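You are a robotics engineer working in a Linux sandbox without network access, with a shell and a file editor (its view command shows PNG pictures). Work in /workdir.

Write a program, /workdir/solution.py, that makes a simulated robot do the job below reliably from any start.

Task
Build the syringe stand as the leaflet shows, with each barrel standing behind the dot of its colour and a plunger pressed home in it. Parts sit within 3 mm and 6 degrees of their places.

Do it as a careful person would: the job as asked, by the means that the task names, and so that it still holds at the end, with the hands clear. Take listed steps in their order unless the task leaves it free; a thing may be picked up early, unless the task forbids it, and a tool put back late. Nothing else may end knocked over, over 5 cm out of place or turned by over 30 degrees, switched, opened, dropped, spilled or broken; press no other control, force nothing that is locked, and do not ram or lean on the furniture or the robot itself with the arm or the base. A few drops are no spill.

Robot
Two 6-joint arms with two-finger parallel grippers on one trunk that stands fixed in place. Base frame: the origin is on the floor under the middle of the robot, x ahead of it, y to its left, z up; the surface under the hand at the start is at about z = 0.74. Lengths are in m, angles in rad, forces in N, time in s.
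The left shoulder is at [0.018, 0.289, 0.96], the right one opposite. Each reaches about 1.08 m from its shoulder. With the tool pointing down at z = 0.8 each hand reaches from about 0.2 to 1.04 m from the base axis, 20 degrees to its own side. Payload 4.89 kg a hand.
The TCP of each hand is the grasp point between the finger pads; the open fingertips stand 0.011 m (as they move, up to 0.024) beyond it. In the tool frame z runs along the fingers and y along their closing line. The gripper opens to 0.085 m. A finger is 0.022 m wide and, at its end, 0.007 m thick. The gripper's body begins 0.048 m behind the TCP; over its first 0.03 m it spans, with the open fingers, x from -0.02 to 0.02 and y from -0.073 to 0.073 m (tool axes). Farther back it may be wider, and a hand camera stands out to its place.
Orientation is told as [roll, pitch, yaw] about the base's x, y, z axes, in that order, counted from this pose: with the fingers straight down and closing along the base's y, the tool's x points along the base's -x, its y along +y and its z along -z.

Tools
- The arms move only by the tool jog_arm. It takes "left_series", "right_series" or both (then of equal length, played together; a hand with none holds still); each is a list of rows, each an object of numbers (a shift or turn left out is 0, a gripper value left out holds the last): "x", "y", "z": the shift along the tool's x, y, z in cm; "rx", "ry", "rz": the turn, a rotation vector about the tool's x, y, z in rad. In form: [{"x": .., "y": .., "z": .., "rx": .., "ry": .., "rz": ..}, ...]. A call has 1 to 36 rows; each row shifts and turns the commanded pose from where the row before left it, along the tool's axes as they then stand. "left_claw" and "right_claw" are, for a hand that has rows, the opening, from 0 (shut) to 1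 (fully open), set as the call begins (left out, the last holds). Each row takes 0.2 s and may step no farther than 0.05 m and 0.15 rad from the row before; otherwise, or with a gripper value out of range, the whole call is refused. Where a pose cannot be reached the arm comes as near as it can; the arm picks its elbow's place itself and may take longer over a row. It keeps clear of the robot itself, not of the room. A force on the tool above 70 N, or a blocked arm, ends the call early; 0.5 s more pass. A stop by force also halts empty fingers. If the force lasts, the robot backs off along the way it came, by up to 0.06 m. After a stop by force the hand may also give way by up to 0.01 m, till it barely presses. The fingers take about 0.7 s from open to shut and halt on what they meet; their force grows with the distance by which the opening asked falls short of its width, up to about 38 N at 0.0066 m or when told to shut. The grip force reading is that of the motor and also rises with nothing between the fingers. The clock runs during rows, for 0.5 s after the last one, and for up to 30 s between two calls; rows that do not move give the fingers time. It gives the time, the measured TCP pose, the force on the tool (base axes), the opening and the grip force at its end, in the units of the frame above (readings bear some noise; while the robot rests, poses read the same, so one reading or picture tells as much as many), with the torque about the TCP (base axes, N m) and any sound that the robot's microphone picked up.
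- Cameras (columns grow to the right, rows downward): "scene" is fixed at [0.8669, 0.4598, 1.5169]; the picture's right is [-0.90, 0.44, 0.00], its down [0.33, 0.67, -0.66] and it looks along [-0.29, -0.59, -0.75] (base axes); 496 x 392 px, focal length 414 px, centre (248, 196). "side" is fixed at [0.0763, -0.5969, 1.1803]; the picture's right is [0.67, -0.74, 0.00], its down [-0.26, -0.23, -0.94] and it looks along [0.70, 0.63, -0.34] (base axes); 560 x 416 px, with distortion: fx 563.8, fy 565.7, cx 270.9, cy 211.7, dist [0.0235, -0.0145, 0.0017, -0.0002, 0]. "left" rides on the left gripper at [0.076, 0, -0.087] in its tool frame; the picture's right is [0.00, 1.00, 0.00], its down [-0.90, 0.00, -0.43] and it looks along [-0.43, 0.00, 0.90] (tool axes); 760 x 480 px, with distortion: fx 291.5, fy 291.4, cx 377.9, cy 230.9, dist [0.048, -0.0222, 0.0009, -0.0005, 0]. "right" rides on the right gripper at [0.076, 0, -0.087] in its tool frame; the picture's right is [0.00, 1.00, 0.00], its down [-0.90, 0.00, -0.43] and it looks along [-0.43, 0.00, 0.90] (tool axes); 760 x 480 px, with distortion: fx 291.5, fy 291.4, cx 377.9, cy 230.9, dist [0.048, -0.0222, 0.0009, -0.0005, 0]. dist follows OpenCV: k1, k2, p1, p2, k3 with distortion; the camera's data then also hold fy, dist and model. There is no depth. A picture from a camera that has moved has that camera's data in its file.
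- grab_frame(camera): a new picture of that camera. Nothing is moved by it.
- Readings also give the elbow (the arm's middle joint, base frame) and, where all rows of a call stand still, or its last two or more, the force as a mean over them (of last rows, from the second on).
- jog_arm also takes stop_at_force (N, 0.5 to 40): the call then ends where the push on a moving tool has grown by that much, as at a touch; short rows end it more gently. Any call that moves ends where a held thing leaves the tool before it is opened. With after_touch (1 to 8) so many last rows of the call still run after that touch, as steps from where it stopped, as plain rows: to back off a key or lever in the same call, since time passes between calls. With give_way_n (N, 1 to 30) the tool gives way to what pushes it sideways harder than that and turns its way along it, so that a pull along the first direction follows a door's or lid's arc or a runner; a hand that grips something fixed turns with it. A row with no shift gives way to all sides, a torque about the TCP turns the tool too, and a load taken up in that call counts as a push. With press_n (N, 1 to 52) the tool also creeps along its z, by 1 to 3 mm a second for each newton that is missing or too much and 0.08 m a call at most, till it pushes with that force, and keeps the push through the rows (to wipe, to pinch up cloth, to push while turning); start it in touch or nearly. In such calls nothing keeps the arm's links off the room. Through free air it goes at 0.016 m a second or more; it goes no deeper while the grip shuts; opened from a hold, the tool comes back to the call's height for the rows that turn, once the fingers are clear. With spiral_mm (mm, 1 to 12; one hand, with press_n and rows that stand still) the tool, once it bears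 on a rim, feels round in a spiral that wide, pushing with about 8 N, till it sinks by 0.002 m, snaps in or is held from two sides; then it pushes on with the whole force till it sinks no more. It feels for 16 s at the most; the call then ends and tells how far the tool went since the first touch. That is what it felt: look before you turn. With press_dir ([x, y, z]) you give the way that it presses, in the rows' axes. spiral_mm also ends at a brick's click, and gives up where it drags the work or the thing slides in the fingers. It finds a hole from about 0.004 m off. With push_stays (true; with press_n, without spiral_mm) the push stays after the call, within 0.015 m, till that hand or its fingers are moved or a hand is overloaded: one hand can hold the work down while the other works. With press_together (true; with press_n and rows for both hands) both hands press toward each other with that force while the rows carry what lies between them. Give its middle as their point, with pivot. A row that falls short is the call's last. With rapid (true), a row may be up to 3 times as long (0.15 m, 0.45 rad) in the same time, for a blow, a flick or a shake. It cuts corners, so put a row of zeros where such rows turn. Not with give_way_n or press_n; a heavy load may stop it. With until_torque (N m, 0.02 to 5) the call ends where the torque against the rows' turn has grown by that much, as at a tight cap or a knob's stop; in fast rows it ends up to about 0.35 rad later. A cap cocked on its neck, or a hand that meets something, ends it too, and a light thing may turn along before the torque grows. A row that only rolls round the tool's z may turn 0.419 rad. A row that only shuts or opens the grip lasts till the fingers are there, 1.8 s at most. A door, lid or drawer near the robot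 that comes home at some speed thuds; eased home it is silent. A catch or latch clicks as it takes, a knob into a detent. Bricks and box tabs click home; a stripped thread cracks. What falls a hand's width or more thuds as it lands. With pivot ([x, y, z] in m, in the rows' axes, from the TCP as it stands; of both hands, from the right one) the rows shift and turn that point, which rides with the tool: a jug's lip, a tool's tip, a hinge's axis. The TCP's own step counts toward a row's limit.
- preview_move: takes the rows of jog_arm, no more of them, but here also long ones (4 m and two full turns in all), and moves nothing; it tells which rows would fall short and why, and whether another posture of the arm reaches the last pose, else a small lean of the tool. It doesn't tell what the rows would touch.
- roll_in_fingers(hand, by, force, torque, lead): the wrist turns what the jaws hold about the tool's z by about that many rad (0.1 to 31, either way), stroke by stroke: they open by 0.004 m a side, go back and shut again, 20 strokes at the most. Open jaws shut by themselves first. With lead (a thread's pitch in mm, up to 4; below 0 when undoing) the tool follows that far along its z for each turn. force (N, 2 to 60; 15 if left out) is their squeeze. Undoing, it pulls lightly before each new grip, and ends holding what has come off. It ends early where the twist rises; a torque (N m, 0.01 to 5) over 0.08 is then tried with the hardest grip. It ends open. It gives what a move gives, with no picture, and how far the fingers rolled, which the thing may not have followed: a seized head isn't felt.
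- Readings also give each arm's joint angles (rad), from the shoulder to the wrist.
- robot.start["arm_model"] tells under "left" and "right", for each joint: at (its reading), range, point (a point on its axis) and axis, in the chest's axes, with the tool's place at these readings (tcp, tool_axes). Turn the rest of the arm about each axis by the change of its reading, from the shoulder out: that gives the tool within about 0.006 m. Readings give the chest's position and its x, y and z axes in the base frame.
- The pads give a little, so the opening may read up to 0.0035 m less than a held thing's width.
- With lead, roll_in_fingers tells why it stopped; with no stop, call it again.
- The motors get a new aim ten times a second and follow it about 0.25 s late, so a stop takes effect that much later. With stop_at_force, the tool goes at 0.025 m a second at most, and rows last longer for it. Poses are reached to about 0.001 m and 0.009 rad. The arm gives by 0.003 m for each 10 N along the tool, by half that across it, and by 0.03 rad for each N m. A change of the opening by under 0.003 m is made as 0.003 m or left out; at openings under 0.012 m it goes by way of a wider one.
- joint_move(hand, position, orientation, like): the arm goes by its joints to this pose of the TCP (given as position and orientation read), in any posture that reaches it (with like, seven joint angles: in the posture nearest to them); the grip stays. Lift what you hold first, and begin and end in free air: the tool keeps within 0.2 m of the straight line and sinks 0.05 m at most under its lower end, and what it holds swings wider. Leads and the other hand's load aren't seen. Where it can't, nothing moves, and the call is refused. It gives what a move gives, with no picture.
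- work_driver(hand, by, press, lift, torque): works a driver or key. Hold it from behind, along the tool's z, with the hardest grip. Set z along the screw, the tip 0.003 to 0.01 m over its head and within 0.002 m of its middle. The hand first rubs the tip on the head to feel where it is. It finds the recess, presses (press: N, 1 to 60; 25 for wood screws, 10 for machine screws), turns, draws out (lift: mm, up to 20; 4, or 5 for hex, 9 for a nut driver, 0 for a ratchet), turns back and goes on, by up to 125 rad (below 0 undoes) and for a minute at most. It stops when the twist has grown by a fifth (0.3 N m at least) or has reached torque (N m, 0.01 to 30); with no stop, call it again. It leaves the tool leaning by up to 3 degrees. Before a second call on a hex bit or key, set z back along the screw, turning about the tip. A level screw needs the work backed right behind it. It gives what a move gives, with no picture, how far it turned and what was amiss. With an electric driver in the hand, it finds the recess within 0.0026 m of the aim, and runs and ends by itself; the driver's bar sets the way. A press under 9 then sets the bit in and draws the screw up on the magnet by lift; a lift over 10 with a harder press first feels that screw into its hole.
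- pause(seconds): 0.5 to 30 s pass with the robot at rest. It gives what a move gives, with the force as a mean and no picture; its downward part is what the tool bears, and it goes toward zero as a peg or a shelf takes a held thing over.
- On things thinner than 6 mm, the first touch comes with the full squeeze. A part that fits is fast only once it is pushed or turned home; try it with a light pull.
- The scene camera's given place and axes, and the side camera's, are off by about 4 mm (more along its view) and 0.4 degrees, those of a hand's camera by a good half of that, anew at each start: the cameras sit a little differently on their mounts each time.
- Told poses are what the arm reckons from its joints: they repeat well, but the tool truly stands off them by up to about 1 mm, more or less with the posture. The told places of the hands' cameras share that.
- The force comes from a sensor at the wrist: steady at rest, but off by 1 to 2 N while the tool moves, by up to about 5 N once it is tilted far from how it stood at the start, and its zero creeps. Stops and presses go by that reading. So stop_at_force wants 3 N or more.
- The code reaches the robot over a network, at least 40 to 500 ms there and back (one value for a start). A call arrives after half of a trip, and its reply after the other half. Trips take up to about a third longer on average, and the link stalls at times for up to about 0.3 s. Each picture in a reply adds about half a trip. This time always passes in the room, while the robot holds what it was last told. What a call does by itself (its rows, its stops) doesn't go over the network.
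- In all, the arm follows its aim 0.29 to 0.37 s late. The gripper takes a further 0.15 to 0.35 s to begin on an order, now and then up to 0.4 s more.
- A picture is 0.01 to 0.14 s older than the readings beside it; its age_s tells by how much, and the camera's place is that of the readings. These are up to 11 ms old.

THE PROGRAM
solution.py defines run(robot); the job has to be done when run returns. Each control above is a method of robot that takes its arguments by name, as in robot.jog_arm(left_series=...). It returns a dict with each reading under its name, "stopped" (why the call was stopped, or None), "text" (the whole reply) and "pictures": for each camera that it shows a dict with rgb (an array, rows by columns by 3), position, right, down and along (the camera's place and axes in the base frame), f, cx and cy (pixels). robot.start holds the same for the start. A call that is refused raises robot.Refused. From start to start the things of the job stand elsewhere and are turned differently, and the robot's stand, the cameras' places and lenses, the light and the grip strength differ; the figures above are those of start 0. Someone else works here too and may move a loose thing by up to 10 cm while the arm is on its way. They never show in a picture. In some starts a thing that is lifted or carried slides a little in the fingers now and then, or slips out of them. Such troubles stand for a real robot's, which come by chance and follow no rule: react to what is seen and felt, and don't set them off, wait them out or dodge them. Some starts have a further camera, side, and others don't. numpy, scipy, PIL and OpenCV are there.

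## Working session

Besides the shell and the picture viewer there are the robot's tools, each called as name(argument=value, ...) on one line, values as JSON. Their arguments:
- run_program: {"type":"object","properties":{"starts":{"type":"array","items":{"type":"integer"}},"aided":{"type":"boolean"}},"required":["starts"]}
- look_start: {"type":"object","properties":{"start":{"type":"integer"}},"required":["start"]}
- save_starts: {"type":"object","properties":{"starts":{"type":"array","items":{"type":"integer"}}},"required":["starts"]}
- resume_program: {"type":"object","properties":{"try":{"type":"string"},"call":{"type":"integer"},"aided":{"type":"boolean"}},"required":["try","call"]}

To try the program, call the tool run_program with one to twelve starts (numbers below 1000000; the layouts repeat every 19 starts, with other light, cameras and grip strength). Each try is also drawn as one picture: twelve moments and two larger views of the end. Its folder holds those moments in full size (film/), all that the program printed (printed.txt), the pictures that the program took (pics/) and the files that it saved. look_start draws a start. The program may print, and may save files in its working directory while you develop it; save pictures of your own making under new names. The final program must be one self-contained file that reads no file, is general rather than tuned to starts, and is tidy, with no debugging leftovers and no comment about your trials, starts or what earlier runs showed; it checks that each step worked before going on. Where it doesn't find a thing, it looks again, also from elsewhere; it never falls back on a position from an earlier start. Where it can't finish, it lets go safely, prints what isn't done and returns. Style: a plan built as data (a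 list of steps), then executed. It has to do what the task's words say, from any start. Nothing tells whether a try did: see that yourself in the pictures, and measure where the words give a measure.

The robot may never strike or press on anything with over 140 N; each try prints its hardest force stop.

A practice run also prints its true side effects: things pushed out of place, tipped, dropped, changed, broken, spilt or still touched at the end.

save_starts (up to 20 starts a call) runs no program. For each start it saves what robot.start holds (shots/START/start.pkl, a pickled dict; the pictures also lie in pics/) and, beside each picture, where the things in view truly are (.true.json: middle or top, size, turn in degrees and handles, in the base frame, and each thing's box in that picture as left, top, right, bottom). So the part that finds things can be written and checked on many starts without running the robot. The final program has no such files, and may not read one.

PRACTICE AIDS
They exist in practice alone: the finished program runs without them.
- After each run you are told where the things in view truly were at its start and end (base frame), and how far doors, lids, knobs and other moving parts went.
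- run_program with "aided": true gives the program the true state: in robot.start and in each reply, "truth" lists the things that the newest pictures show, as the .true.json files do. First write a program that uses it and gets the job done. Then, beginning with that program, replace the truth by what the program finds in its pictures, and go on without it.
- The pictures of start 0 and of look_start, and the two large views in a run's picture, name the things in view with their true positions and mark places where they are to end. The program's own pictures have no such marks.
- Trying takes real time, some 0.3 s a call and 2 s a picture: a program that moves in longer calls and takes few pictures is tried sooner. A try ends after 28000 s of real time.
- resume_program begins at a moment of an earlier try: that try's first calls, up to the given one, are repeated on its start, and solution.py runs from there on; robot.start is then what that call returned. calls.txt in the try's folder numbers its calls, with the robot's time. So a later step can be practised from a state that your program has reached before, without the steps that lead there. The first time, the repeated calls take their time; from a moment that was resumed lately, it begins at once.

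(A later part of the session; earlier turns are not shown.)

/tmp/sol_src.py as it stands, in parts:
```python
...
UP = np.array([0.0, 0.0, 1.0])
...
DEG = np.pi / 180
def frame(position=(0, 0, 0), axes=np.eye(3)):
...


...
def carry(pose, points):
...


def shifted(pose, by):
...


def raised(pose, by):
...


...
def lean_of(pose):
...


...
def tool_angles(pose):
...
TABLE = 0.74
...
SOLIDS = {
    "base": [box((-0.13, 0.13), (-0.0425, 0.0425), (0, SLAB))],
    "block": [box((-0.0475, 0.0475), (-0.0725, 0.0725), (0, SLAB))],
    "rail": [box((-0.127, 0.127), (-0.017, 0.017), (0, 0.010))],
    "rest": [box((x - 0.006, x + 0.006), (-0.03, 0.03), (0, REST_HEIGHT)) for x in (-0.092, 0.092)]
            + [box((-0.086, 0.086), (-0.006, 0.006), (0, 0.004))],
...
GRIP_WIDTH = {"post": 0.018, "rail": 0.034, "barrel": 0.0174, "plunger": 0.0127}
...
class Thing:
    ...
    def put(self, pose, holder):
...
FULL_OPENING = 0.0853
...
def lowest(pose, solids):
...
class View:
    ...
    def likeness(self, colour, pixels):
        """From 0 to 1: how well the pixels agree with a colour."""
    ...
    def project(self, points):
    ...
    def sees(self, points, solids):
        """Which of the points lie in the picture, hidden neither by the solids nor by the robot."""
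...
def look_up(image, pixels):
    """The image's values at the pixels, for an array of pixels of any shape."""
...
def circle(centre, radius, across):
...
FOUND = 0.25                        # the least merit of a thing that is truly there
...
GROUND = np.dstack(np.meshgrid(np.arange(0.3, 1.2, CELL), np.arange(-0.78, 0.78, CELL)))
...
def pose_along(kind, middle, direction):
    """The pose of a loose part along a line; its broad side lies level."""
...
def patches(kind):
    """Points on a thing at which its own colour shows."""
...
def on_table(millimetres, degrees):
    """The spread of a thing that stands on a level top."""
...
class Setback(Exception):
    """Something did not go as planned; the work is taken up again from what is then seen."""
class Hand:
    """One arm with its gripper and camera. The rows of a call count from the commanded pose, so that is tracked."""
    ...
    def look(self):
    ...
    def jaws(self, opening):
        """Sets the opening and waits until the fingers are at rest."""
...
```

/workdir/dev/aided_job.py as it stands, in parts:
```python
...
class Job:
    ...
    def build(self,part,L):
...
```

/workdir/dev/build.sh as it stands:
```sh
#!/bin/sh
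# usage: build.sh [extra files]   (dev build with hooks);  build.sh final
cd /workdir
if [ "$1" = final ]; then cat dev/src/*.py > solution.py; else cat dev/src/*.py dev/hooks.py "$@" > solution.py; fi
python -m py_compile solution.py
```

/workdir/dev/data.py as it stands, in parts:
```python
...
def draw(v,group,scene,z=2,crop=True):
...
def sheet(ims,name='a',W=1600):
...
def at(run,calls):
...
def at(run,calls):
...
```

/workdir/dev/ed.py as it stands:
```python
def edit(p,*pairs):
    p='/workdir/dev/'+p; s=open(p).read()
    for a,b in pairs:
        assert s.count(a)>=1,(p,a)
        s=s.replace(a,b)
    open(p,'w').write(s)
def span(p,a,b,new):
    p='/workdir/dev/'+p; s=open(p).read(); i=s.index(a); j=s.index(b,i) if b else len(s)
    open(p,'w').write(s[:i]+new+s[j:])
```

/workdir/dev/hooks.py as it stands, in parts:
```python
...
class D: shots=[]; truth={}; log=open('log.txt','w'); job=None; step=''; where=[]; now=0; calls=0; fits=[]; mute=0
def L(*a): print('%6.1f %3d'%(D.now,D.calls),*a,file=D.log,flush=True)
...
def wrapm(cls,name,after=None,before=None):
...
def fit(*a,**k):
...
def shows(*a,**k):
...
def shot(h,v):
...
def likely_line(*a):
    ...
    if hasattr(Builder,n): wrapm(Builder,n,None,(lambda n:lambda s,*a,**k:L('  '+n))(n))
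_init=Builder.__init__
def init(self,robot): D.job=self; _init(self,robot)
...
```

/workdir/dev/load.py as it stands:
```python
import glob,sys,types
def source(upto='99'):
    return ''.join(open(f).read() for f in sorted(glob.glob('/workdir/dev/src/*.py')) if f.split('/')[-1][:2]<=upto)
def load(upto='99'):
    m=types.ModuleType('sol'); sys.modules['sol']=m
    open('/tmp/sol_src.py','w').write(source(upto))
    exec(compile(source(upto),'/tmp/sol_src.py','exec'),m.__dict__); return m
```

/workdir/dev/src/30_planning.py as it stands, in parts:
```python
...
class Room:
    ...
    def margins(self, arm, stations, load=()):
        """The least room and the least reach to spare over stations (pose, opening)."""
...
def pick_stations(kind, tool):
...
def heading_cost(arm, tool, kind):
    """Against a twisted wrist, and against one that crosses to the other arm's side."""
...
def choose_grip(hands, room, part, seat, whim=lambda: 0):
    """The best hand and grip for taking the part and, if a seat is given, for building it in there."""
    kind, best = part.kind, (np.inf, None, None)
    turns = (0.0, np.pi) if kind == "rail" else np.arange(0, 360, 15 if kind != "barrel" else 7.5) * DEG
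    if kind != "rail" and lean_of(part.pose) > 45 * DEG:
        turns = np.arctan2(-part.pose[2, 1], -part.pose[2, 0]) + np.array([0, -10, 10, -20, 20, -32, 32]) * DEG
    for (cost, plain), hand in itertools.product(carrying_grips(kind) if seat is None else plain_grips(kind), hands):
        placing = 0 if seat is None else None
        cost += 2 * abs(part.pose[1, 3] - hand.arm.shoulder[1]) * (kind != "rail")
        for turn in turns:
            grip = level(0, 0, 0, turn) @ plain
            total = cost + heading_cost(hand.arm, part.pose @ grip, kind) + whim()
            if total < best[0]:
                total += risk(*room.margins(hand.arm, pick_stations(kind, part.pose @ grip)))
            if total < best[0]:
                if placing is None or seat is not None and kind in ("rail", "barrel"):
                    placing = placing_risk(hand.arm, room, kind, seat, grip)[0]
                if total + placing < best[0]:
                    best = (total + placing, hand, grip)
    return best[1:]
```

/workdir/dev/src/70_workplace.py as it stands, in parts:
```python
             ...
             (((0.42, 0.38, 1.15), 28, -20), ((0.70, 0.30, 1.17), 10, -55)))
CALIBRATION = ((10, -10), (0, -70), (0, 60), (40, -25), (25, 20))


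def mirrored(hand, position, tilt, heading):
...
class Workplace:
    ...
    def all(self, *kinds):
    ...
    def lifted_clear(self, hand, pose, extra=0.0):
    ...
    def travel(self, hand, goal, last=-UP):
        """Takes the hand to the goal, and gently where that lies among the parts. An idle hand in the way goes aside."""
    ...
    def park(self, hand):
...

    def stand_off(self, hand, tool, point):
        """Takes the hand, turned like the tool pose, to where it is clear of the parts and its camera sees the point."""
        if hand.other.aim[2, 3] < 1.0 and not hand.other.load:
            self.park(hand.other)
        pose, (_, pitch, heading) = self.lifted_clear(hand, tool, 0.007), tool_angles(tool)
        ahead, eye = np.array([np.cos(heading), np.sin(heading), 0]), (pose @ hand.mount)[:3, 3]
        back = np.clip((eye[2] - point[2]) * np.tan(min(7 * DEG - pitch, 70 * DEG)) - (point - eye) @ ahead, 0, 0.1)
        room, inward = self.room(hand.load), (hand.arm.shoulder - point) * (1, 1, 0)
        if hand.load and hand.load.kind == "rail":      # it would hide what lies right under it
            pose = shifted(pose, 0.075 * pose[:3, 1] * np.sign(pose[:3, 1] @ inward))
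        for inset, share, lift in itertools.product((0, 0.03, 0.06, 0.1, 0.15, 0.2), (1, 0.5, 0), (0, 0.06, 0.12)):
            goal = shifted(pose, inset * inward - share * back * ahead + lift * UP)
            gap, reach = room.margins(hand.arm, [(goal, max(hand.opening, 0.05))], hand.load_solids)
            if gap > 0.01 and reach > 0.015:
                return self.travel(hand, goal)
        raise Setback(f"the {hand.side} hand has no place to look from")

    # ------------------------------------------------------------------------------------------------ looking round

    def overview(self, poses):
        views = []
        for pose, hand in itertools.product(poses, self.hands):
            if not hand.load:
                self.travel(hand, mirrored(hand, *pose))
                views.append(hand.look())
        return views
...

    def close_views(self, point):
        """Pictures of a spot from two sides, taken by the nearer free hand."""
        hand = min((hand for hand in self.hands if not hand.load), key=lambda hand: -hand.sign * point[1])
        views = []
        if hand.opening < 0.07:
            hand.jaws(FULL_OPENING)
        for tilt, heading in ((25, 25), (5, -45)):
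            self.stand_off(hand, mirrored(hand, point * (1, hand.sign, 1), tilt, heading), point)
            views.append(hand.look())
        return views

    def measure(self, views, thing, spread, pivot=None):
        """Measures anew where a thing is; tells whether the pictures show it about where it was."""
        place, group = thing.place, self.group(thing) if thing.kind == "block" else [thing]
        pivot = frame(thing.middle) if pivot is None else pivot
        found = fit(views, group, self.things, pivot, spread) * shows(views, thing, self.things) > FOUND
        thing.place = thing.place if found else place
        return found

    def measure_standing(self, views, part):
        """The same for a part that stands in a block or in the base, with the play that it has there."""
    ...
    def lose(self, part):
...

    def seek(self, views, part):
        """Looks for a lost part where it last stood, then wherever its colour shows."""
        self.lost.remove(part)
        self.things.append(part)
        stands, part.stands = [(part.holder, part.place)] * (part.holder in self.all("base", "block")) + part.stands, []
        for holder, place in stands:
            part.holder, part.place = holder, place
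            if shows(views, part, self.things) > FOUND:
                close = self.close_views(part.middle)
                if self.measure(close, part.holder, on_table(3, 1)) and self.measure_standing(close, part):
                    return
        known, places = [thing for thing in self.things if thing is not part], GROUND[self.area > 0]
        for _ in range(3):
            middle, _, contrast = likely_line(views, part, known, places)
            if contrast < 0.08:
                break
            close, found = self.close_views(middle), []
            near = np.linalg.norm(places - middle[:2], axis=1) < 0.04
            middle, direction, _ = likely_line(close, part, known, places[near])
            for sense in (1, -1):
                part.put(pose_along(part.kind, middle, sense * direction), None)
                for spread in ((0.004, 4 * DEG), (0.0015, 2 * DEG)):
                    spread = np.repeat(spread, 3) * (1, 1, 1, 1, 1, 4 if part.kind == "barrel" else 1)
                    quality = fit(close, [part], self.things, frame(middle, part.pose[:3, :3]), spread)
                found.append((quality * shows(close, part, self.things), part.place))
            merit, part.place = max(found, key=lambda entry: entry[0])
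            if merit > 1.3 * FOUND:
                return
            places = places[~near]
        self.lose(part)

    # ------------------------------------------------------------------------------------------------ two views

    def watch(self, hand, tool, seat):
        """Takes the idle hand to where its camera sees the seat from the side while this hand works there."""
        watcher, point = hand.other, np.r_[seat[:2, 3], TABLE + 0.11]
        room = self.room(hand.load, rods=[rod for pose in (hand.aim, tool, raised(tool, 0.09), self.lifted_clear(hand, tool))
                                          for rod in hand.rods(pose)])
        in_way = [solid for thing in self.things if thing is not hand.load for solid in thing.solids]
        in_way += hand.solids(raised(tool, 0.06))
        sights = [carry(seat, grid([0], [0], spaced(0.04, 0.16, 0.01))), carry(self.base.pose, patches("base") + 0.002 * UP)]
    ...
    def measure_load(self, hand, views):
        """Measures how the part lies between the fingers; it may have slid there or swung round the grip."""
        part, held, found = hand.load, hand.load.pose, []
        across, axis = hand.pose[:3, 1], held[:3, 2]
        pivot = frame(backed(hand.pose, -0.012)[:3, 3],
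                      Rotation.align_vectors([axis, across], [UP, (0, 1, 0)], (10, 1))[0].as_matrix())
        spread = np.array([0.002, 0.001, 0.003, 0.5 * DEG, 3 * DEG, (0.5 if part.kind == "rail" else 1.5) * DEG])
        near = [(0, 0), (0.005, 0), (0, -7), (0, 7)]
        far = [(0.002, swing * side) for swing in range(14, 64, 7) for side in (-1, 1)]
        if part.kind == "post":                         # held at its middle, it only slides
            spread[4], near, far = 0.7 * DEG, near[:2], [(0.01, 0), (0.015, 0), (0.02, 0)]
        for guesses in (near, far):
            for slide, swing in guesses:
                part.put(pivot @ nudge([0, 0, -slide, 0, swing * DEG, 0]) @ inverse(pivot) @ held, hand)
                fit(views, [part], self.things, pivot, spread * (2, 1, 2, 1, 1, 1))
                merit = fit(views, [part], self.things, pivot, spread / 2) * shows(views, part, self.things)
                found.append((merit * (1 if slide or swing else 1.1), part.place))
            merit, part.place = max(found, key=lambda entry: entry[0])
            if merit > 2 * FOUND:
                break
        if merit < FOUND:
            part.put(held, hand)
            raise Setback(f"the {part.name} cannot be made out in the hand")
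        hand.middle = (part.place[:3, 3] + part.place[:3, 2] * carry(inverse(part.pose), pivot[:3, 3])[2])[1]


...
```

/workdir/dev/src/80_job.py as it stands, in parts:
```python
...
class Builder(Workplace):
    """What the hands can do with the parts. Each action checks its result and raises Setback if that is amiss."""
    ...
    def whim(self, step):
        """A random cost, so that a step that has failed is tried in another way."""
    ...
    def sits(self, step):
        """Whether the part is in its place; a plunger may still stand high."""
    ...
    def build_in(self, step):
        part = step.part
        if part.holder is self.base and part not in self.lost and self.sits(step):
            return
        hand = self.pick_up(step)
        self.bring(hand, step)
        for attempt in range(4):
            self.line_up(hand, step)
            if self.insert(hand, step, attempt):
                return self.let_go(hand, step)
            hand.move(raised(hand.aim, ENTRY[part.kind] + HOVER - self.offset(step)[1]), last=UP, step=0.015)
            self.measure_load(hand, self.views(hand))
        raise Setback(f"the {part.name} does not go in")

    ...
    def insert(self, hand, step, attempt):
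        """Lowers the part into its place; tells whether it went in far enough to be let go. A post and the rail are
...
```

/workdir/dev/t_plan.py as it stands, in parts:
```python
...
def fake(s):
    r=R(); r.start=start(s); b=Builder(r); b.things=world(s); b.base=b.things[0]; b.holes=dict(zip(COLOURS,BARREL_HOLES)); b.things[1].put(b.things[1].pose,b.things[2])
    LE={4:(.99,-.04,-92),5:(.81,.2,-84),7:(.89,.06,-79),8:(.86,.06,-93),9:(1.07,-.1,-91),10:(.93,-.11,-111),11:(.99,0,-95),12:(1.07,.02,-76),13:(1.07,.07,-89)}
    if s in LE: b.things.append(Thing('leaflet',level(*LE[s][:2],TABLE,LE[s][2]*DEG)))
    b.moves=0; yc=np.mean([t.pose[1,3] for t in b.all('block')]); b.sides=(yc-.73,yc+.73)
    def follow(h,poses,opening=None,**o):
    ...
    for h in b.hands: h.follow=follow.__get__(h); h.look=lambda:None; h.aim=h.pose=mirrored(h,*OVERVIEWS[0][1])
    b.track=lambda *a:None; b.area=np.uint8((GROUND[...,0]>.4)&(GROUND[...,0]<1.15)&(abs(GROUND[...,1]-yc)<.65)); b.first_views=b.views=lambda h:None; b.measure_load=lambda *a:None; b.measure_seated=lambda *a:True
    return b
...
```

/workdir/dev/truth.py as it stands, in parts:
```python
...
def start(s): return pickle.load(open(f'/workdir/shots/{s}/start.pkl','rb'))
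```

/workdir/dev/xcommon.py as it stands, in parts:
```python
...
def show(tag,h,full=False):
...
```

```bash
cd /workdir/dev; cat > /tmp/e.py <<'E'
import sys; sys.path.insert(0,'/workdir/dev')
from ed import *
span('src/70_workplace.py','    def stand_off','    # ------------------------------------------------------------------------------------------------ looking round','''    def vantage(self, hand, tool, point):
        """A pose, turned like the tool pose, at which the hand is clear of the parts and its camera sees the point."""
        pose, (_, pitch, heading) = self.lifted_clear(hand, tool, 0.007), tool_angles(tool)
        ahead, eye = np.array([np.cos(heading), np.sin(heading), 0]), (pose @ hand.mount)[:3, 3]
        back = np.clip((eye[2] - point[2]) * np.tan(min(7 * DEG - pitch, 70 * DEG)) - (point - eye) @ ahead, 0, 0.1)
        room, inward = self.room(hand.load), (hand.arm.shoulder - point) * (1, 1, 0)
        if hand.load and hand.load.kind == "rail":      # it would hide what lies right under it
            pose = shifted(pose, 0.075 * pose[:3, 1] * np.sign(pose[:3, 1] @ inward))
        for inset, share, lift in itertools.product((0, 0.03, 0.06, 0.1, 0.15, 0.2), (1, 0.5, 0), (0, 0.06, 0.12)):
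            goal = shifted(pose, inset * inward - share * back * ahead + lift * UP)
            gap, reach = room.margins(hand.arm, [(goal, max(hand.opening, 0.05))], hand.load_solids)
            if gap > 0.01 and reach > 0.015:
                return goal
        return None

    def stand_off(self, hand, tool, point):
        goal = self.vantage(hand, tool, point)
        if goal is None:
            raise Setback(f"the {hand.side} hand has no place to look from")
        if hand.other.aim[2, 3] < 1.0 and not hand.other.load:
            self.park(hand.other)
        self.travel(hand, goal)

''')
span('src/70_workplace.py','    def close_views','    def measure(','''    def close_views(self, point):
        """Pictures of a spot from two sides, as far as they can be had, taken by the nearer free hand."""
        hand = min((hand for hand in self.hands if not hand.load), key=lambda hand: -hand.sign * point[1])
        if hand.opening < 0.07:
            hand.jaws(FULL_OPENING)
        views = []
        for tool in (mirrored(hand, point * (1, hand.sign, 1), *slant) for slant in CLOSE_LOOKS):
            if len(views) < 2 and self.vantage(hand, tool, point) is not None:
                self.stand_off(hand, tool, point)
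                views.append(hand.look())
        return views

''')
span('src/70_workplace.py','    def seek(','    # ------------------------------------------------------------------------------------------------ two views','''    def seek(self, views, part):
        """Looks for a lost part where it last stood, then wherever its colour shows."""
        self.lost.remove(part)
        self.things.append(part)
        found = False
        try:
            found = self.find_standing(views, part) or self.find_loose(views, part)
        finally:
            if not found:
                self.lose(part)

    def find_standing(self, views, part):
        if part.holder in self.all("base", "block"):
            part.stands.insert(0, (part.holder, part.place))
        for part.holder, part.place in part.stands:
            close = shows(views, part, self.things) > FOUND and self.close_views(part.middle)
            if close and self.measure(close, part.holder, on_table(3, 1)) and self.measure_standing(close, part):
                return True
        part.put(part.pose, None)
        return False

    def find_loose(self, views, part):
        known, places, found = [thing for thing in self.things if thing is not part], GROUND[self.area > 0], [(0, part.place)]
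        for _ in range(4):
            middle, _, contrast = likely_line(views, part, known, places)
            if contrast < 0.08 or max(merit for merit, _ in found) > 2 * FOUND:
                break
            close, near = self.close_views(middle), np.linalg.norm(places - middle[:2], axis=1) < 0.04
            if len(close) == 2:
                middle, direction, _ = likely_line(close, part, known, places[near])
                for sense in (1, -1):
                    part.put(pose_along(part.kind, middle, sense * direction), None)
                    for spread in ((0.004, 4 * DEG), (0.0015, 2 * DEG)):
                        spread = np.repeat(spread, 3) * (1, 1, 1, 1, 1, 4 if part.kind == "barrel" else 1)
                        quality = fit(close, [part], self.things, frame(middle, part.pose[:3, :3]), spread)
                    found.append((quality * shows(close, part, self.things), part.place))
            places = places[~near]
        merit, part.place = max(found, key=lambda entry: entry[0])
        return merit > 1.5 * FOUND

''')
edit('src/70_workplace.py',
 ('CALIBRATION = ((10, -10), (0, -70), (0, 60), (40, -25), (25, 20))\n','CALIBRATION = ((10, -10), (0, -70), (0, 60), (40, -25), (25, 20))\nCLOSE_LOOKS = ((25, 25), (5, -45), (35, 75), (45, -5), (45, 40))\n'),
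 ('merit = fit(views, [part], self.things, pivot, spread / 2) * shows(views, part, self.things)','merit = fit(views, [part], self.things, pivot, spread / 2) ** 2 * shows(views, part, self.things) ** 0.5'),
 ('            if merit > 2 * FOUND:\n                break\n        if merit < FOUND:','            if merit > 0.66:\n                break\n        if merit < 0.2:'))
edit('src/80_job.py',
 ('''        if part.holder is self.base and part not in self.lost and self.sits(step):
            return
''','''        if part.holder not in self.hands and part not in self.lost and self.sits(step):
            return part.put(part.pose, self.base)
'''))
edit('src/30_planning.py',
 ('''    kind, best = part.kind, (np.inf, None, None)
''','''    kind, best = part.kind, (np.inf, None, None)
    pose = raised(part.pose, max(0, TABLE - lowest(part.pose, SOLIDS[kind])))
'''),
 ('''lean_of(part.pose) > 45 * DEG:
        turns = np.arctan2(-part.pose[2, 1], -part.pose[2, 0])''','''lean_of(pose) > 45 * DEG:
        turns = np.arctan2(-pose[2, 1], -pose[2, 0])'''),
 ('cost += 2 * abs(part.pose[1, 3]','cost += 2 * abs(pose[1, 3]'),
 ('heading_cost(hand.arm, part.pose @ grip, kind) + whim()','heading_cost(hand.arm, pose @ grip, kind) + whim()'),
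 ('pick_stations(kind, part.pose @ grip)))\n            if total','pick_stations(kind, pose @ grip)))\n            if total'))
edit('hooks.py',("_init=Builder.__init__","""D.setbacks=0; D.most=7
_attempt=attempt
def attempt(*a):
    r=_attempt(*a); D.setbacks+=not r
    if D.setbacks>D.most: raise RuntimeError('too many setbacks')
    return r
_init=Builder.__init__"""))
E
python /tmp/e.py; grep -n "stands" src/*.py; cat > drops.py <<'E'


# forced drops (dev): open the fingers at random moments of some steps
D.most=12; D.plan=None; D.nb=0
_follow=Hand.follow
def follow(self,poses,opening=None,**o):
    if D.plan is None:
        r=np.random.default_rng(int(abs(np.sum(self.robot.start['pictures']['scene']['rgb'][::50,::50].astype(int)))))
        D.plan={int(k):[r.choice(['lift','carry','carry','hover']),r.random()] for k in (r.integers(1,3),3,r.integers(4,8),r.integers(8,12))}; L('drops',D.plan)
    p=D.plan.get(D.nb)
    if p and self.load and opening is None:
        w=D.where; ph='lift' if 'fetch' in w else 'carry' if 'bring' in w else 'hover' if 'line_up' in w else ''
        if ph==p[0] and len(poses)>2:
            del D.plan[D.nb]; k=1+int(p[1]*(len(poses)-1)); _follow(self,poses[:k],**o); L('  DROP',ph,self.load.name,np.round(self.load.middle,3)); print('forced drop',ph,self.load.name)
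            z=[dict(x=0.)]*3
            self.robot.jog_arm(**{self.side+'_series':z,self.side+'_claw':float(GRIP_WIDTH[self.load.kind]+.008)/FULL_OPENING}); self.robot.jog_arm(**{self.side+'_series':z,self.side+'_claw':0.})
            poses=poses[k:]
    return _follow(self,poses,opening,**o)
Hand.follow=follow
wrapm(Builder,'fetch')
_bi=Builder.build_in; D.seen=[]
def build_in(self,step):
    if step not in D.seen: D.seen.append(step)
    D.nb=D.seen.index(step)+1; return _bi(self,step)
Builder.build_in=build_in
E
sed -i 's/b.track=lambda \*a:None;/b.track=lambda *a:None;/' t_plan.py; python t_plan.py 0 12 2>&1 | cut -c1-400
```

```text
src/20_shapes.py:80:    stands: list = field(default_factory=list)      # the holders and places that it may have dropped into
src/50_search.py:60:    """The few poses at which a thing that stands on the table may be, each also turned by a half turn."""
src/50_search.py:75:    """The middle and the direction of the line at which a loose part's colour stands out most, and how much it does.
src/50_search.py:159:    """The spread of a thing that stands on a level top."""
src/50_search.py:164:    """Puts the first thing of the group, which stands on the table, where the pictures show it best, if they do.
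src/70_workplace.py:17:    """The things to be found, in groups: one that stands on the table, and what it bears."""
src/70_workplace.py:202:        """The same for a part that stands in a block or in the base, with the play that it has there."""
src/70_workplace.py:249:            part.stands.insert(0, (part.holder, part.place))
src/70_workplace.py:250:        for part.holder, part.place in part.stands:
src/80_job.py:94:        part.stands = [(part.holder, part.place)] if part.holder and part.holder.kind != "rest" else []
src/80_job.py:129:        part.stands = []
src/80_job.py:181:        step.part.stands.append((self.base, inverse(self.base.pose) @ tool @ step.part.place))
0 33s 298 r0.0 t30 9>12 w-102/39|l0.0 t30 -18>-18 w108/39|l0.0 t15 -85>-78 w138/39|l0.0 t45 27>-78 w93/39|r0.0 t45 69>-33 w-72/39|l0.0 t40 27>12 w93/39|r0.0 t40 24>12 w-102/39|sqr21 t-0|sql21 t-0|sqr21 t-0|sqr21 t-0|r0.0 t50 9>12 w-87/39|r0.0 t50 9>12 w-87/43|l0.0 t45 -3>-18 w108/39|l0.0 t45 -3>-18 w108/42|sqr21 t-0|sql21 t-0|sql21 t-0|sqr21 t-0
12 30s 306 r0.0 t30 -2>6 w-81/39|l0.0 t30 -7>-9 w84/39|l0.0 t30 -62>-84 w114/39|l0.0 t50 38>-39 w84/39|r0.0 t50 80>-1 w-74/39|l0.0 t40 -7>6 w69/39|r0.0 t40 -2>6 w-81/39|sqr17 t70|sql21 t45|sqr17 t70|sql21 t45|r0.0 t50 13>6 w-81/39|r0.0 t50 -2>6 w-81/43|l0.0 t50 -7>-9 w84/39|l0.0 t50 -7>-9 w84/42|sqr17 t70|sql21 t30|sqr17 t70|sqr17 t70
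```

```bash
cd /workdir
dev/build.sh
```

```text
(no output)
```

run_program(starts=[0,12,3,4,5,6], aided=true)

```text
start 0: the program ran to its end; ended at 969 s after 363 calls; force stops 0; side effects: none; picture: runs/019_start0/film.png
truly, at the start (base frame, m): syringe stand base middle [0.749, -0.083, 0.758], turned -78.0 degrees; stand post middle [0.626, 0.181, 0.797], turned -63.0 degrees; stand post middle [0.697, -0.341, 0.797], turned -66.0 degrees; stand rail middle [0.583, -0.148, 0.757], turned -85.0 degrees; syringe barrel middle [0.756, -0.341, 0.805], turned 24.0 degrees; syringe barrel middle [0.707, 0.251, 0.805], turned -63.0 degrees; syringe barrel middle [0.781, -0.275, 0.805], turned -66.0 degrees; syringe barrel middle [0.685, 0.184, 0.805], turned 27.0 degrees; syringe plunger middle [0.802, -0.32, 0.794], turned -66.0 degrees; syringe plunger middle [0.73, 0.207, 0.794], turned -63.0 degrees; syringe plunger middle [0.736, -0.296, 0.794], turned -66.0 degrees; syringe plunger middle [0.663, 0.228, 0.794], turned -63.0 degrees; drying block middle [0.672, 0.205, 0.758], turned -63.0 degrees; rail rest middle [0.583, -0.148, 0.746], turned -85.0 degrees; drying block middle [0.744, -0.319, 0.758], turned -66.0 degrees
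truly, at the end (base frame, m): syringe stand base middle [0.749, -0.083, 0.758], turned -78.0 degrees; stand post middle [0.736, 0.029, 0.797], turned -63.0 degrees; stand post middle [0.782, -0.191, 0.797], turned -79.0 degrees; stand rail middle [0.759, -0.081, 0.823], turned -78.0 degrees; syringe barrel middle [0.745, -0.013, 0.805], turned 102.0 degrees; syringe barrel middle [0.754, -0.058, 0.805], turned -77.0 degrees; syringe barrel middle [0.764, -0.104, 0.805], turned -79.0 degrees; syringe barrel middle [0.773, -0.148, 0.805], turned -78.0 degrees; syringe plunger middle [0.773, -0.148, 0.83], turned -60.0 degrees; syringe plunger middle [0.745, -0.013, 0.83], turned -112.0 degrees; syringe plunger middle [0.764, -0.104, 0.83], turned -59.0 degrees; syringe plunger middle [0.754, -0.058, 0.83], turned -103.0 degrees; rail rest middle [0.585, -0.148, 0.746], turned -85.0 degrees; drying block middle [0.672, 0.205, 0.758], turned -63.0 degrees
The stand is built.
VERDICT True po0.7 po0.6 ra0.2 ba0.9/0 ba0.7/1 ba0.9/-1 ba0.7/0 pl0.8 pl0.5 pl0.8 pl0.5

start 12: the program ran to its end; ended at 1116 s after 458 calls; force stops 0; side effects: none; picture: runs/019_start12/film.png
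truly, at the start (base frame, m): syringe stand base middle [0.921, 0.019, 0.758], turned -84.0 degrees; stand post middle [0.822, 0.278, 0.797], turned -97.0 degrees; stand post middle [0.819, -0.25, 0.797], turned -92.0 degrees; stand rail middle [0.767, -0.037, 0.757], turned -62.0 degrees; syringe barrel middle [0.872, -0.276, 0.805], turned -2.0 degrees; syringe barrel middle [0.928, 0.29, 0.805], turned -97.0 degrees; syringe barrel middle [0.923, -0.228, 0.805], turned -92.0 degrees; syringe barrel middle [0.872, 0.246, 0.805], turned -7.0 degrees; syringe plunger middle [0.922, -0.278, 0.794], turned -92.0 degrees; syringe plunger middle [0.922, 0.24, 0.794], turned -97.0 degrees; syringe plunger middle [0.873, -0.226, 0.794], turned -92.0 degrees; syringe plunger middle [0.879, 0.296, 0.794], turned -97.0 degrees; drying block middle [0.874, 0.271, 0.758], turned -97.0 degrees; drying block middle [0.871, -0.251, 0.758], turned -92.0 degrees; rail rest middle [0.767, -0.037, 0.746], turned -62.0 degrees
truly, at the end (base frame, m): syringe stand base middle [0.921, 0.019, 0.758], turned -84.0 degrees; stand post middle [0.919, 0.132, 0.797], turned -100.0 degrees; stand post middle [0.942, -0.091, 0.797], turned -84.0 degrees; stand rail middle [0.93, 0.02, 0.823], turned -84.0 degrees; syringe barrel middle [0.923, 0.089, 0.805], turned -81.0 degrees; syringe barrel middle [0.928, 0.043, 0.805], turned -83.0 degrees; syringe barrel middle [0.933, -0.003, 0.805], turned -90.0 degrees; syringe barrel middle [0.937, -0.049, 0.805], turned -82.0 degrees; syringe plunger middle [0.937, -0.049, 0.83], turned -103.0 degrees; syringe plunger middle [0.923, 0.089, 0.83], turned -115.0 degrees; syringe plunger middle [0.933, -0.003, 0.83], turned -106.0 degrees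; syringe plunger middle [0.928, 0.043, 0.83], turned -95.0 degrees; rail rest middle [0.768, -0.036, 0.746], turned -62.0 degrees; drying block middle [0.871, -0.251, 0.758], turned -92.0 degrees; drying block middle [0.874, 0.271, 0.758], turned -97.0 degrees; syringe leaflet middle [1.165, 0.037, 0.873], turned -77.0 degrees
Setback while trying to build in the plunger: the plunger is not where it was.
Setback while trying to build in the plunger: the plunger does not sit right.
Setback while trying to square the green barrel: the base is not where it was.
Setback while trying to square the green barrel: the base is not where it was.
Setback while trying to square the green barrel: the base is not where it was.
Setback while trying to square the green barrel: the base is not where it was.
Setback while trying to square the green barrel: the base is not where it was.
Setback while trying to square the green barrel: the base is not where it was.
CRASH square the green barrel RuntimeError('too many setbacks')
VERDICT True po0.7 po0.8 ra0.9 ba0.9/3 ba0.7/1 ba0.6/-6 ba1.3/2 pl0.8 pl0.6 pl0.5 pl1.3

start 3: the program ran to its end; ended at 936 s after 383 calls; force stops 0; side effects: none; picture: runs/019_start3/film.png
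truly, at the start (base frame, m): syringe stand base middle [0.814, 0.091, 0.758], turned -94.0 degrees; stand post middle [0.59, 0.345, 0.797], turned -103.0 degrees; stand post middle [0.719, -0.157, 0.797], turned -62.0 degrees; stand rail middle [0.655, 0.088, 0.757], turned -114.0 degrees; syringe barrel middle [0.779, -0.154, 0.805], turned 28.0 degrees; syringe barrel middle [0.697, 0.347, 0.805], turned -103.0 degrees; syringe barrel middle [0.8, -0.086, 0.805], turned -62.0 degrees; syringe barrel middle [0.637, 0.309, 0.805], turned -13.0 degrees; syringe plunger middle [0.823, -0.131, 0.794], turned -62.0 degrees; syringe plunger middle [0.686, 0.298, 0.794], turned -103.0 degrees; syringe plunger middle [0.755, -0.11, 0.794], turned -62.0 degrees; syringe plunger middle [0.648, 0.358, 0.794], turned -103.0 degrees; drying block middle [0.765, -0.133, 0.758], turned -62.0 degrees; drying block middle [0.641, 0.334, 0.758], turned -103.0 degrees; rail rest middle [0.655, 0.088, 0.746], turned -114.0 degrees
truly, at the end (base frame, m): syringe stand base middle [0.814, 0.091, 0.758], turned -94.0 degrees; stand post middle [0.832, 0.202, 0.797], turned -106.0 degrees; stand post middle [0.816, -0.021, 0.797], turned -109.0 degrees; stand rail middle [0.824, 0.091, 0.823], turned 86.0 degrees; syringe barrel middle [0.829, 0.159, 0.805], turned 86.0 degrees; syringe barrel middle [0.826, 0.113, 0.805], turned -96.0 degrees; syringe barrel middle [0.823, 0.068, 0.805], turned -94.0 degrees; syringe barrel middle [0.819, 0.022, 0.805], turned -95.0 degrees; syringe plunger middle [0.819, 0.022, 0.83], turned -66.0 degrees; syringe plunger middle [0.829, 0.159, 0.83], turned -120.0 degrees; syringe plunger middle [0.823, 0.068, 0.83], turned -50.0 degrees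; syringe plunger middle [0.826, 0.113, 0.83], turned -119.0 degrees; drying block middle [0.641, 0.335, 0.758], turned -103.0 degrees
The stand is built.
VERDICT True po0.3 po0.5 ra0.7 ba0.6/0 ba0.7/-2 ba1.0/0 ba0.7/-1 pl0.4 pl0.5 pl0.9 pl0.6

start 4: the program ran to its end; ended at 894 s after 331 calls; force stops 0; side effects: barrel red is still touched; picture: runs/019_start4/film.png
truly, at the start (base frame, m): syringe stand base middle [0.836, 0.006, 0.758], turned -69.0 degrees; stand post middle [0.761, 0.269, 0.797], turned -91.0 degrees; stand post middle [0.813, -0.277, 0.797], turned -76.0 degrees; stand rail middle [0.677, 0.007, 0.757], turned -96.0 degrees; syringe barrel middle [0.871, -0.288, 0.805], turned 14.0 degrees; syringe barrel middle [0.866, 0.292, 0.805], turned -91.0 degrees; syringe barrel middle [0.907, -0.227, 0.805], turned -76.0 degrees; syringe barrel middle [0.815, 0.243, 0.805], turned -1.0 degrees; syringe plunger middle [0.92, -0.276, 0.794], turned -76.0 degrees; syringe plunger middle [0.865, 0.242, 0.794], turned -91.0 degrees; syringe plunger middle [0.859, -0.24, 0.794], turned -76.0 degrees; syringe plunger middle [0.816, 0.293, 0.794], turned -91.0 degrees; drying block middle [0.863, -0.264, 0.758], turned -76.0 degrees; rail rest middle [0.677, 0.007, 0.746], turned -96.0 degrees
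truly, at the end (base frame, m): syringe stand base middle [0.836, 0.006, 0.758], turned -69.0 degrees; stand post middle [0.805, 0.115, 0.797], turned -100.0 degrees; stand post middle [0.885, -0.095, 0.797], turned -70.0 degrees; stand rail middle [0.845, 0.01, 0.823], turned -69.0 degrees; syringe barrel middle [0.722, 0.051, 0.967], turned -68.0 degrees; syringe barrel middle [0.837, 0.032, 0.805], turned -68.0 degrees; syringe barrel middle [0.853, -0.011, 0.805], turned -69.0 degrees; syringe barrel middle [0.869, -0.054, 0.805], turned -63.0 degrees; syringe plunger middle [0.92, -0.276, 0.794], turned -75.0 degrees; syringe plunger middle [0.865, 0.242, 0.794], turned -91.0 degrees; syringe plunger middle [0.859, -0.24, 0.794], turned -75.0 degrees; syringe plunger middle [0.816, 0.293, 0.794], turned -91.0 degrees; rail rest middle [0.678, 0.007, 0.746], turned -96.0 degrees; drying block middle [0.813, 0.268, 0.758], turned -91.0 degrees; syringe leaflet middle [1.075, -0.04, 0.873], turned -92.0 degrees; drying block middle [0.863, -0.265, 0.758], turned -75.0 degrees
Setback while trying to build in the red barrel: the base is not where it was.
Setback while trying to build in the red barrel: the base is not where it was.
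Setback while trying to build in the red barrel: the base is not where it was.
Setback while trying to build in the red barrel: the fingers met something on their way to the red barrel.
Setback while trying to build in the red barrel: the base is not where it was.
Setback while trying to build in the red barrel: the base is not where it was.
Setback while trying to build in the red barrel: the base is not where it was.
Setback while trying to build in the red barrel: the base is not where it was.
CRASH build in the red barrel RuntimeError('too many setbacks')
VERDICT False po0.9 po0.5 ra0.5 ba45.1/1 ba1.1/1 ba1.2/0 ba1.4/6 pl177.5 pl215.8 pl231.0 pl189.0

start 5: the program ran to its end; ended at 1087 s after 445 calls; force stops 0; side effects: none; picture: runs/019_start5/film.png
truly, at the start (base frame, m): syringe stand base middle [0.705, 0.078, 0.758], turned -86.0 degrees; stand post middle [0.624, 0.308, 0.797], turned -78.0 degrees; stand post middle [0.694, -0.155, 0.797], turned -103.0 degrees; stand rail middle [0.593, 0.05, 0.757], turned -96.0 degrees; syringe barrel middle [0.741, -0.191, 0.805], turned -13.0 degrees; syringe barrel middle [0.72, 0.355, 0.805], turned -78.0 degrees; syringe barrel middle [0.801, -0.154, 0.805], turned -103.0 degrees; syringe barrel middle [0.682, 0.296, 0.805], turned 12.0 degrees; syringe plunger middle [0.79, -0.202, 0.794], turned -103.0 degrees; syringe plunger middle [0.731, 0.306, 0.794], turned -78.0 degrees; syringe plunger middle [0.753, -0.142, 0.794], turned -103.0 degrees; syringe plunger middle [0.671, 0.344, 0.794], turned -78.0 degrees; drying block middle [0.674, 0.32, 0.758], turned -78.0 degrees; rail rest middle [0.593, 0.05, 0.746], turned -96.0 degrees
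truly, at the end (base frame, m): syringe stand base middle [0.705, 0.077, 0.758], turned -86.0 degrees; stand post middle [0.708, 0.19, 0.797], turned -102.0 degrees; stand post middle [0.722, -0.034, 0.797], turned -102.0 degrees; stand rail middle [0.715, 0.078, 0.823], turned -87.0 degrees; syringe barrel middle [0.711, 0.147, 0.805], turned 92.0 degrees; syringe barrel middle [0.714, 0.101, 0.805], turned -86.0 degrees; syringe barrel middle [0.716, 0.055, 0.805], turned -85.0 degrees; syringe barrel middle [0.719, 0.009, 0.805], turned -85.0 degrees; syringe plunger middle [0.719, 0.009, 0.83], turned -107.0 degrees; syringe plunger middle [0.711, 0.147, 0.83], turned -65.0 degrees; syringe plunger middle [0.716, 0.055, 0.83], turned -103.0 degrees; syringe plunger middle [0.714, 0.101, 0.83], turned -108.0 degrees; drying block middle [0.674, 0.32, 0.758], turned -78.0 degrees
Setback while trying to build in the plunger: the block is not where it was.
Setback while trying to build in the plunger: the block is not where it was.
The stand is built.
VERDICT True po1.0 po0.8 ra0.3 ba1.1/-2 ba0.9/0 ba0.8/1 ba0.9/1 pl1.0 pl0.8 pl0.7 pl0.8

start 6: the program ran to its end; ended at 1011 s after 423 calls; force stops 0; side effects: none; picture: runs/019_start6/film.png
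truly, at the start (base frame, m): syringe stand base middle [0.668, -0.072, 0.758], turned 90.0 degrees; stand post middle [0.588, 0.169, 0.797], turned -103.0 degrees; stand post middle [0.6, -0.351, 0.797], turned -71.0 degrees; stand rail middle [0.509, -0.057, 0.757], turned -84.0 degrees; syringe barrel middle [0.659, -0.356, 0.805], turned 19.0 degrees; syringe barrel middle [0.695, 0.171, 0.805], turned -103.0 degrees; syringe barrel middle [0.689, -0.293, 0.805], turned -71.0 degrees; syringe barrel middle [0.635, 0.133, 0.805], turned -13.0 degrees; syringe plunger middle [0.706, -0.34, 0.794], turned -71.0 degrees; syringe plunger middle [0.684, 0.122, 0.794], turned -103.0 degrees; syringe plunger middle [0.642, -0.309, 0.794], turned -71.0 degrees; syringe plunger middle [0.646, 0.182, 0.794], turned -103.0 degrees; drying block middle [0.639, 0.158, 0.758], turned -103.0 degrees; drying block middle [0.649, -0.333, 0.758], turned -71.0 degrees; rail rest middle [0.509, -0.057, 0.746], turned -84.0 degrees; syringe leaflet middle [0.934, -0.057, 0.873], turned -111.0 degrees
truly, at the end (base frame, m): syringe stand base middle [0.668, -0.072, 0.758], turned 90.0 degrees; stand post middle [0.659, 0.04, 0.797], turned -105.0 degrees; stand post middle [0.658, -0.184, 0.797], turned -75.0 degrees; stand rail middle [0.658, -0.072, 0.823], turned -90.0 degrees; syringe barrel middle [0.658, -0.141, 0.805], turned 90.0 degrees; syringe barrel middle [0.658, -0.095, 0.805], turned -90.0 degrees; syringe barrel middle [0.658, -0.049, 0.805], turned -93.0 degrees; syringe barrel middle [0.659, -0.003, 0.805], turned -89.0 degrees; syringe plunger middle [0.658, -0.141, 0.83], turned -58.0 degrees; syringe plunger middle [0.659, -0.003, 0.83], turned -94.0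 degrees; syringe plunger middle [0.658, -0.095, 0.83], turned -67.0 degrees; syringe plunger middle [0.658, -0.049, 0.83], turned -107.0 degrees; drying block middle [0.649, -0.333, 0.758], turned -71.0 degrees; drying block middle [0.639, 0.158, 0.758], turned -103.0 degrees
Setback while trying to build in the blue barrel: the base is not where it was.
Setback while trying to build in the blue barrel: the base is not where it was.
Setback while trying to build in the blue barrel: the base is not where it was.
Setback while trying to build in the blue barrel: the blue barrel is not where it was.
The stand is built.
VERDICT True po0.3 po1.0 ra0.0 ba0.5/0 ba0.5/0 ba0.5/-3 ba1.1/1 pl0.2 pl0.2 pl0.2 pl1.0
```

```bash
cd /workdir; for s in 12 4 5 6; do echo "--- $s"; grep -B4 '!!!!' runs/019_start$s/log.txt | cut -c1-140 | head -${N:-16}; done
```

```text
--- 12
 677.2 266   insert True 0.929 -0.050 0.892 r-0 t49 h6 height 29.4
 677.2 266   let_go
 682.0 270     track rl base q 0.90 c 0.67 err  -0.0  -1.2   0.0 dyaw -0.2  
 682.0 270     track rl plunger q 0.57 c 0.43 err   0.9  -0.7  -1.7 rel   0.9   0.4  -1.7 lean 0.0/0  MISSING
 682.0 270 !!!! track the plunger is not where it was fits [0.67 0.57 0.43]
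--
 773.7 308   insert True 0.919 0.044 0.888 r1 t50 h-10 height 25.6
 773.7 308   let_go
 778.5 312     track lr base q 0.91 c 0.84 err   0.1  -1.2  -0.2 dyaw -0.2  
 778.5 312     track lr plunger q 0.67 c 0.90 err   0.2   0.8  -4.3 rel   0.2   2.1  -4.1 lean 4.4/0  
 778.5 312 !!!! let_go the plunger does not sit right fits [0.84 0.67 0.9 ]
--
 951.7 385 == square the yellow barrel -0.023
 951.7 385 == square the green barrel 0.023
 951.7 385   fetch right 0.915 -0.005 0.849 r3 t70 h-1 ahead 20.0
 966.1 389     track r base q 0.28 c 0.46 err  -0.3  -1.2   0.0 dyaw -0.2  MISSING
--- 4
 309.1 116   fetched op 0.0173
 311.1 117   bring
 324.0 120     watch 0.822 0.258 1.083 r0 t40 h-90
 324.0 122     track l base q 0.47 c 0.24 err  -0.1  -0.6   0.2 dyaw -0.1  MISSING
 324.0 122 !!!! track the base is not where it was fits [0.89 0.47 0.24]
--
 342.0 128 == build in the red barrel -0.069
 342.0 128   bring
 358.1 131     watch 0.822 0.260 1.083 r0 t40 h-90
 358.1 133     track l base q 0.49 c 0.21 err  -0.4   0.4   0.1 dyaw -0.3  MISSING
 358.1 133 !!!! track the base is not where it was fits [0.95 0.49 0.21]
--
 376.1 139 == build in the red barrel -0.069
 376.1 139   bring
 392.1 142     watch 0.821 0.260 1.082 r0 t40 h-90
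 392.1 144     track l base q 0.50 c 0.25 err  -0.5   0.5   0.3 dyaw -0.3  MISSING
--- 5
 670.2 257 == build in the plunger 0.069
 670.2 257   fetch right 0.780 -0.203 0.827 r-0 t50 h2 ahead 12.0
 677.9 260     track r block q 0.64 c 0.39 err  -1.1   0.9  -0.2 dyaw -0.1  
 684.7 263     track r block q 0.50 c 0.43 err  -1.1   0.9  -0.2 dyaw -0.1  MISSING
 684.7 263 !!!! track the block is not where it was fits [0.39 0.5  0.43]
--
 710.9 274 == build in the plunger 0.069
 710.9 274   fetch right 0.780 -0.202 0.827 r-0 t50 h2 ahead 12.0
 719.1 277     track r block q 0.64 c 0.47 err  -1.2   0.9  -0.4 dyaw -0.0  
 726.1 280     track r block q 0.49 c 0.35 err  -1.2   0.9  -0.4 dyaw -0.0  MISSING
 726.1 280 !!!! track the block is not where it was fits [0.47 0.49 0.35]
--- 6
 296.2 117   fetched op 0.0171
 298.1 118   bring
 306.9 120     watch 0.566 -0.161 1.084 r-0 t40 h60
 306.9 122     track r base q 0.28 c 0.85 err  -0.3  -0.2  -0.8 dyaw -0.4  MISSING
 306.9 122 !!!! track the base is not where it was fits [0.71 0.28 0.85]
--
 323.0 128 == build in the blue barrel 0.069
 323.0 128   bring
 332.6 130     watch 0.565 -0.162 1.084 r-0 t40 h60
 332.6 132     track r base q 0.33 c 0.39 err   0.1  -0.3  -0.3 dyaw -0.2  MISSING
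 332.6 132 !!!! track the base is not where it was fits [0.92 0.33 0.39]
--
 348.7 138 == build in the blue barrel 0.069
 348.7 138   bring
 358.3 140     watch 0.565 -0.162 1.084 r-0 t40 h60
 358.3 142     track r base q 0.33 c 0.65 err   0.2  -0.1  -0.7 dyaw -0.2  MISSING
```

```bash
cd /workdir; cat > dev/show.py <<'E'
# show.py run:calls:kind[:z] ...   draws the model of the thing nearest the picture's middle (or all of that kind)
import sys; sys.path.insert(0,'/workdir/dev')
from data import *
ims=[]
for a in sys.argv[1:]:
    run,calls,kind,*z=a.split(':'); V,th=at(run,[int(c) for c in calls.split(',')])
    if len(V)==2 and V[0].hand.side!=V[1].hand.side and 'first' not in V[1].shot['tag']: V[1].correction=V[1].shot['anchor']
    g=[t for t in th if kind in t.name]
    for v in V:
        im=draw(v,g,th,int(z[0]) if z else 1,bool(z))
        if not z and kind in('base','block'):
            for t in g:
                P=carry(t.pose,patches(t.kind)); P=P[v.sees(P,[s for o in th if o is not t for s in o.solids])]; px=v.project(P)
                for (x,y),l in zip(px,v.likeness(t.tone,px)): cv2.circle(im,(int(x),int(y)),2,(255,255,255) if l>.5 else (0,0,255),-1)
                if len(px): print(v.shot['call'],t.name,np.round(np.median(look_up(v.tones,px),axis=0)-v.hand.table_tone,2))
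        ims.append(im)
sheet(ims,W=1520)
E
python dev/show.py 019_start12:389:base 019_start4:122:base 019_start5:263:block 019_start6:122,132:base 019_start5:260:block
```

```text
389 base [-0.03 -0.72 -0.77]
122 base [-0.12 -0.33 -0.26]
263 block [-0.3  -0.   -0.15]
122 base [-0.12 -0.74 -0.38]
132 base [-0.11 -0.74 -0.48]
260 block [-0.3   0.04 -0.18]
```

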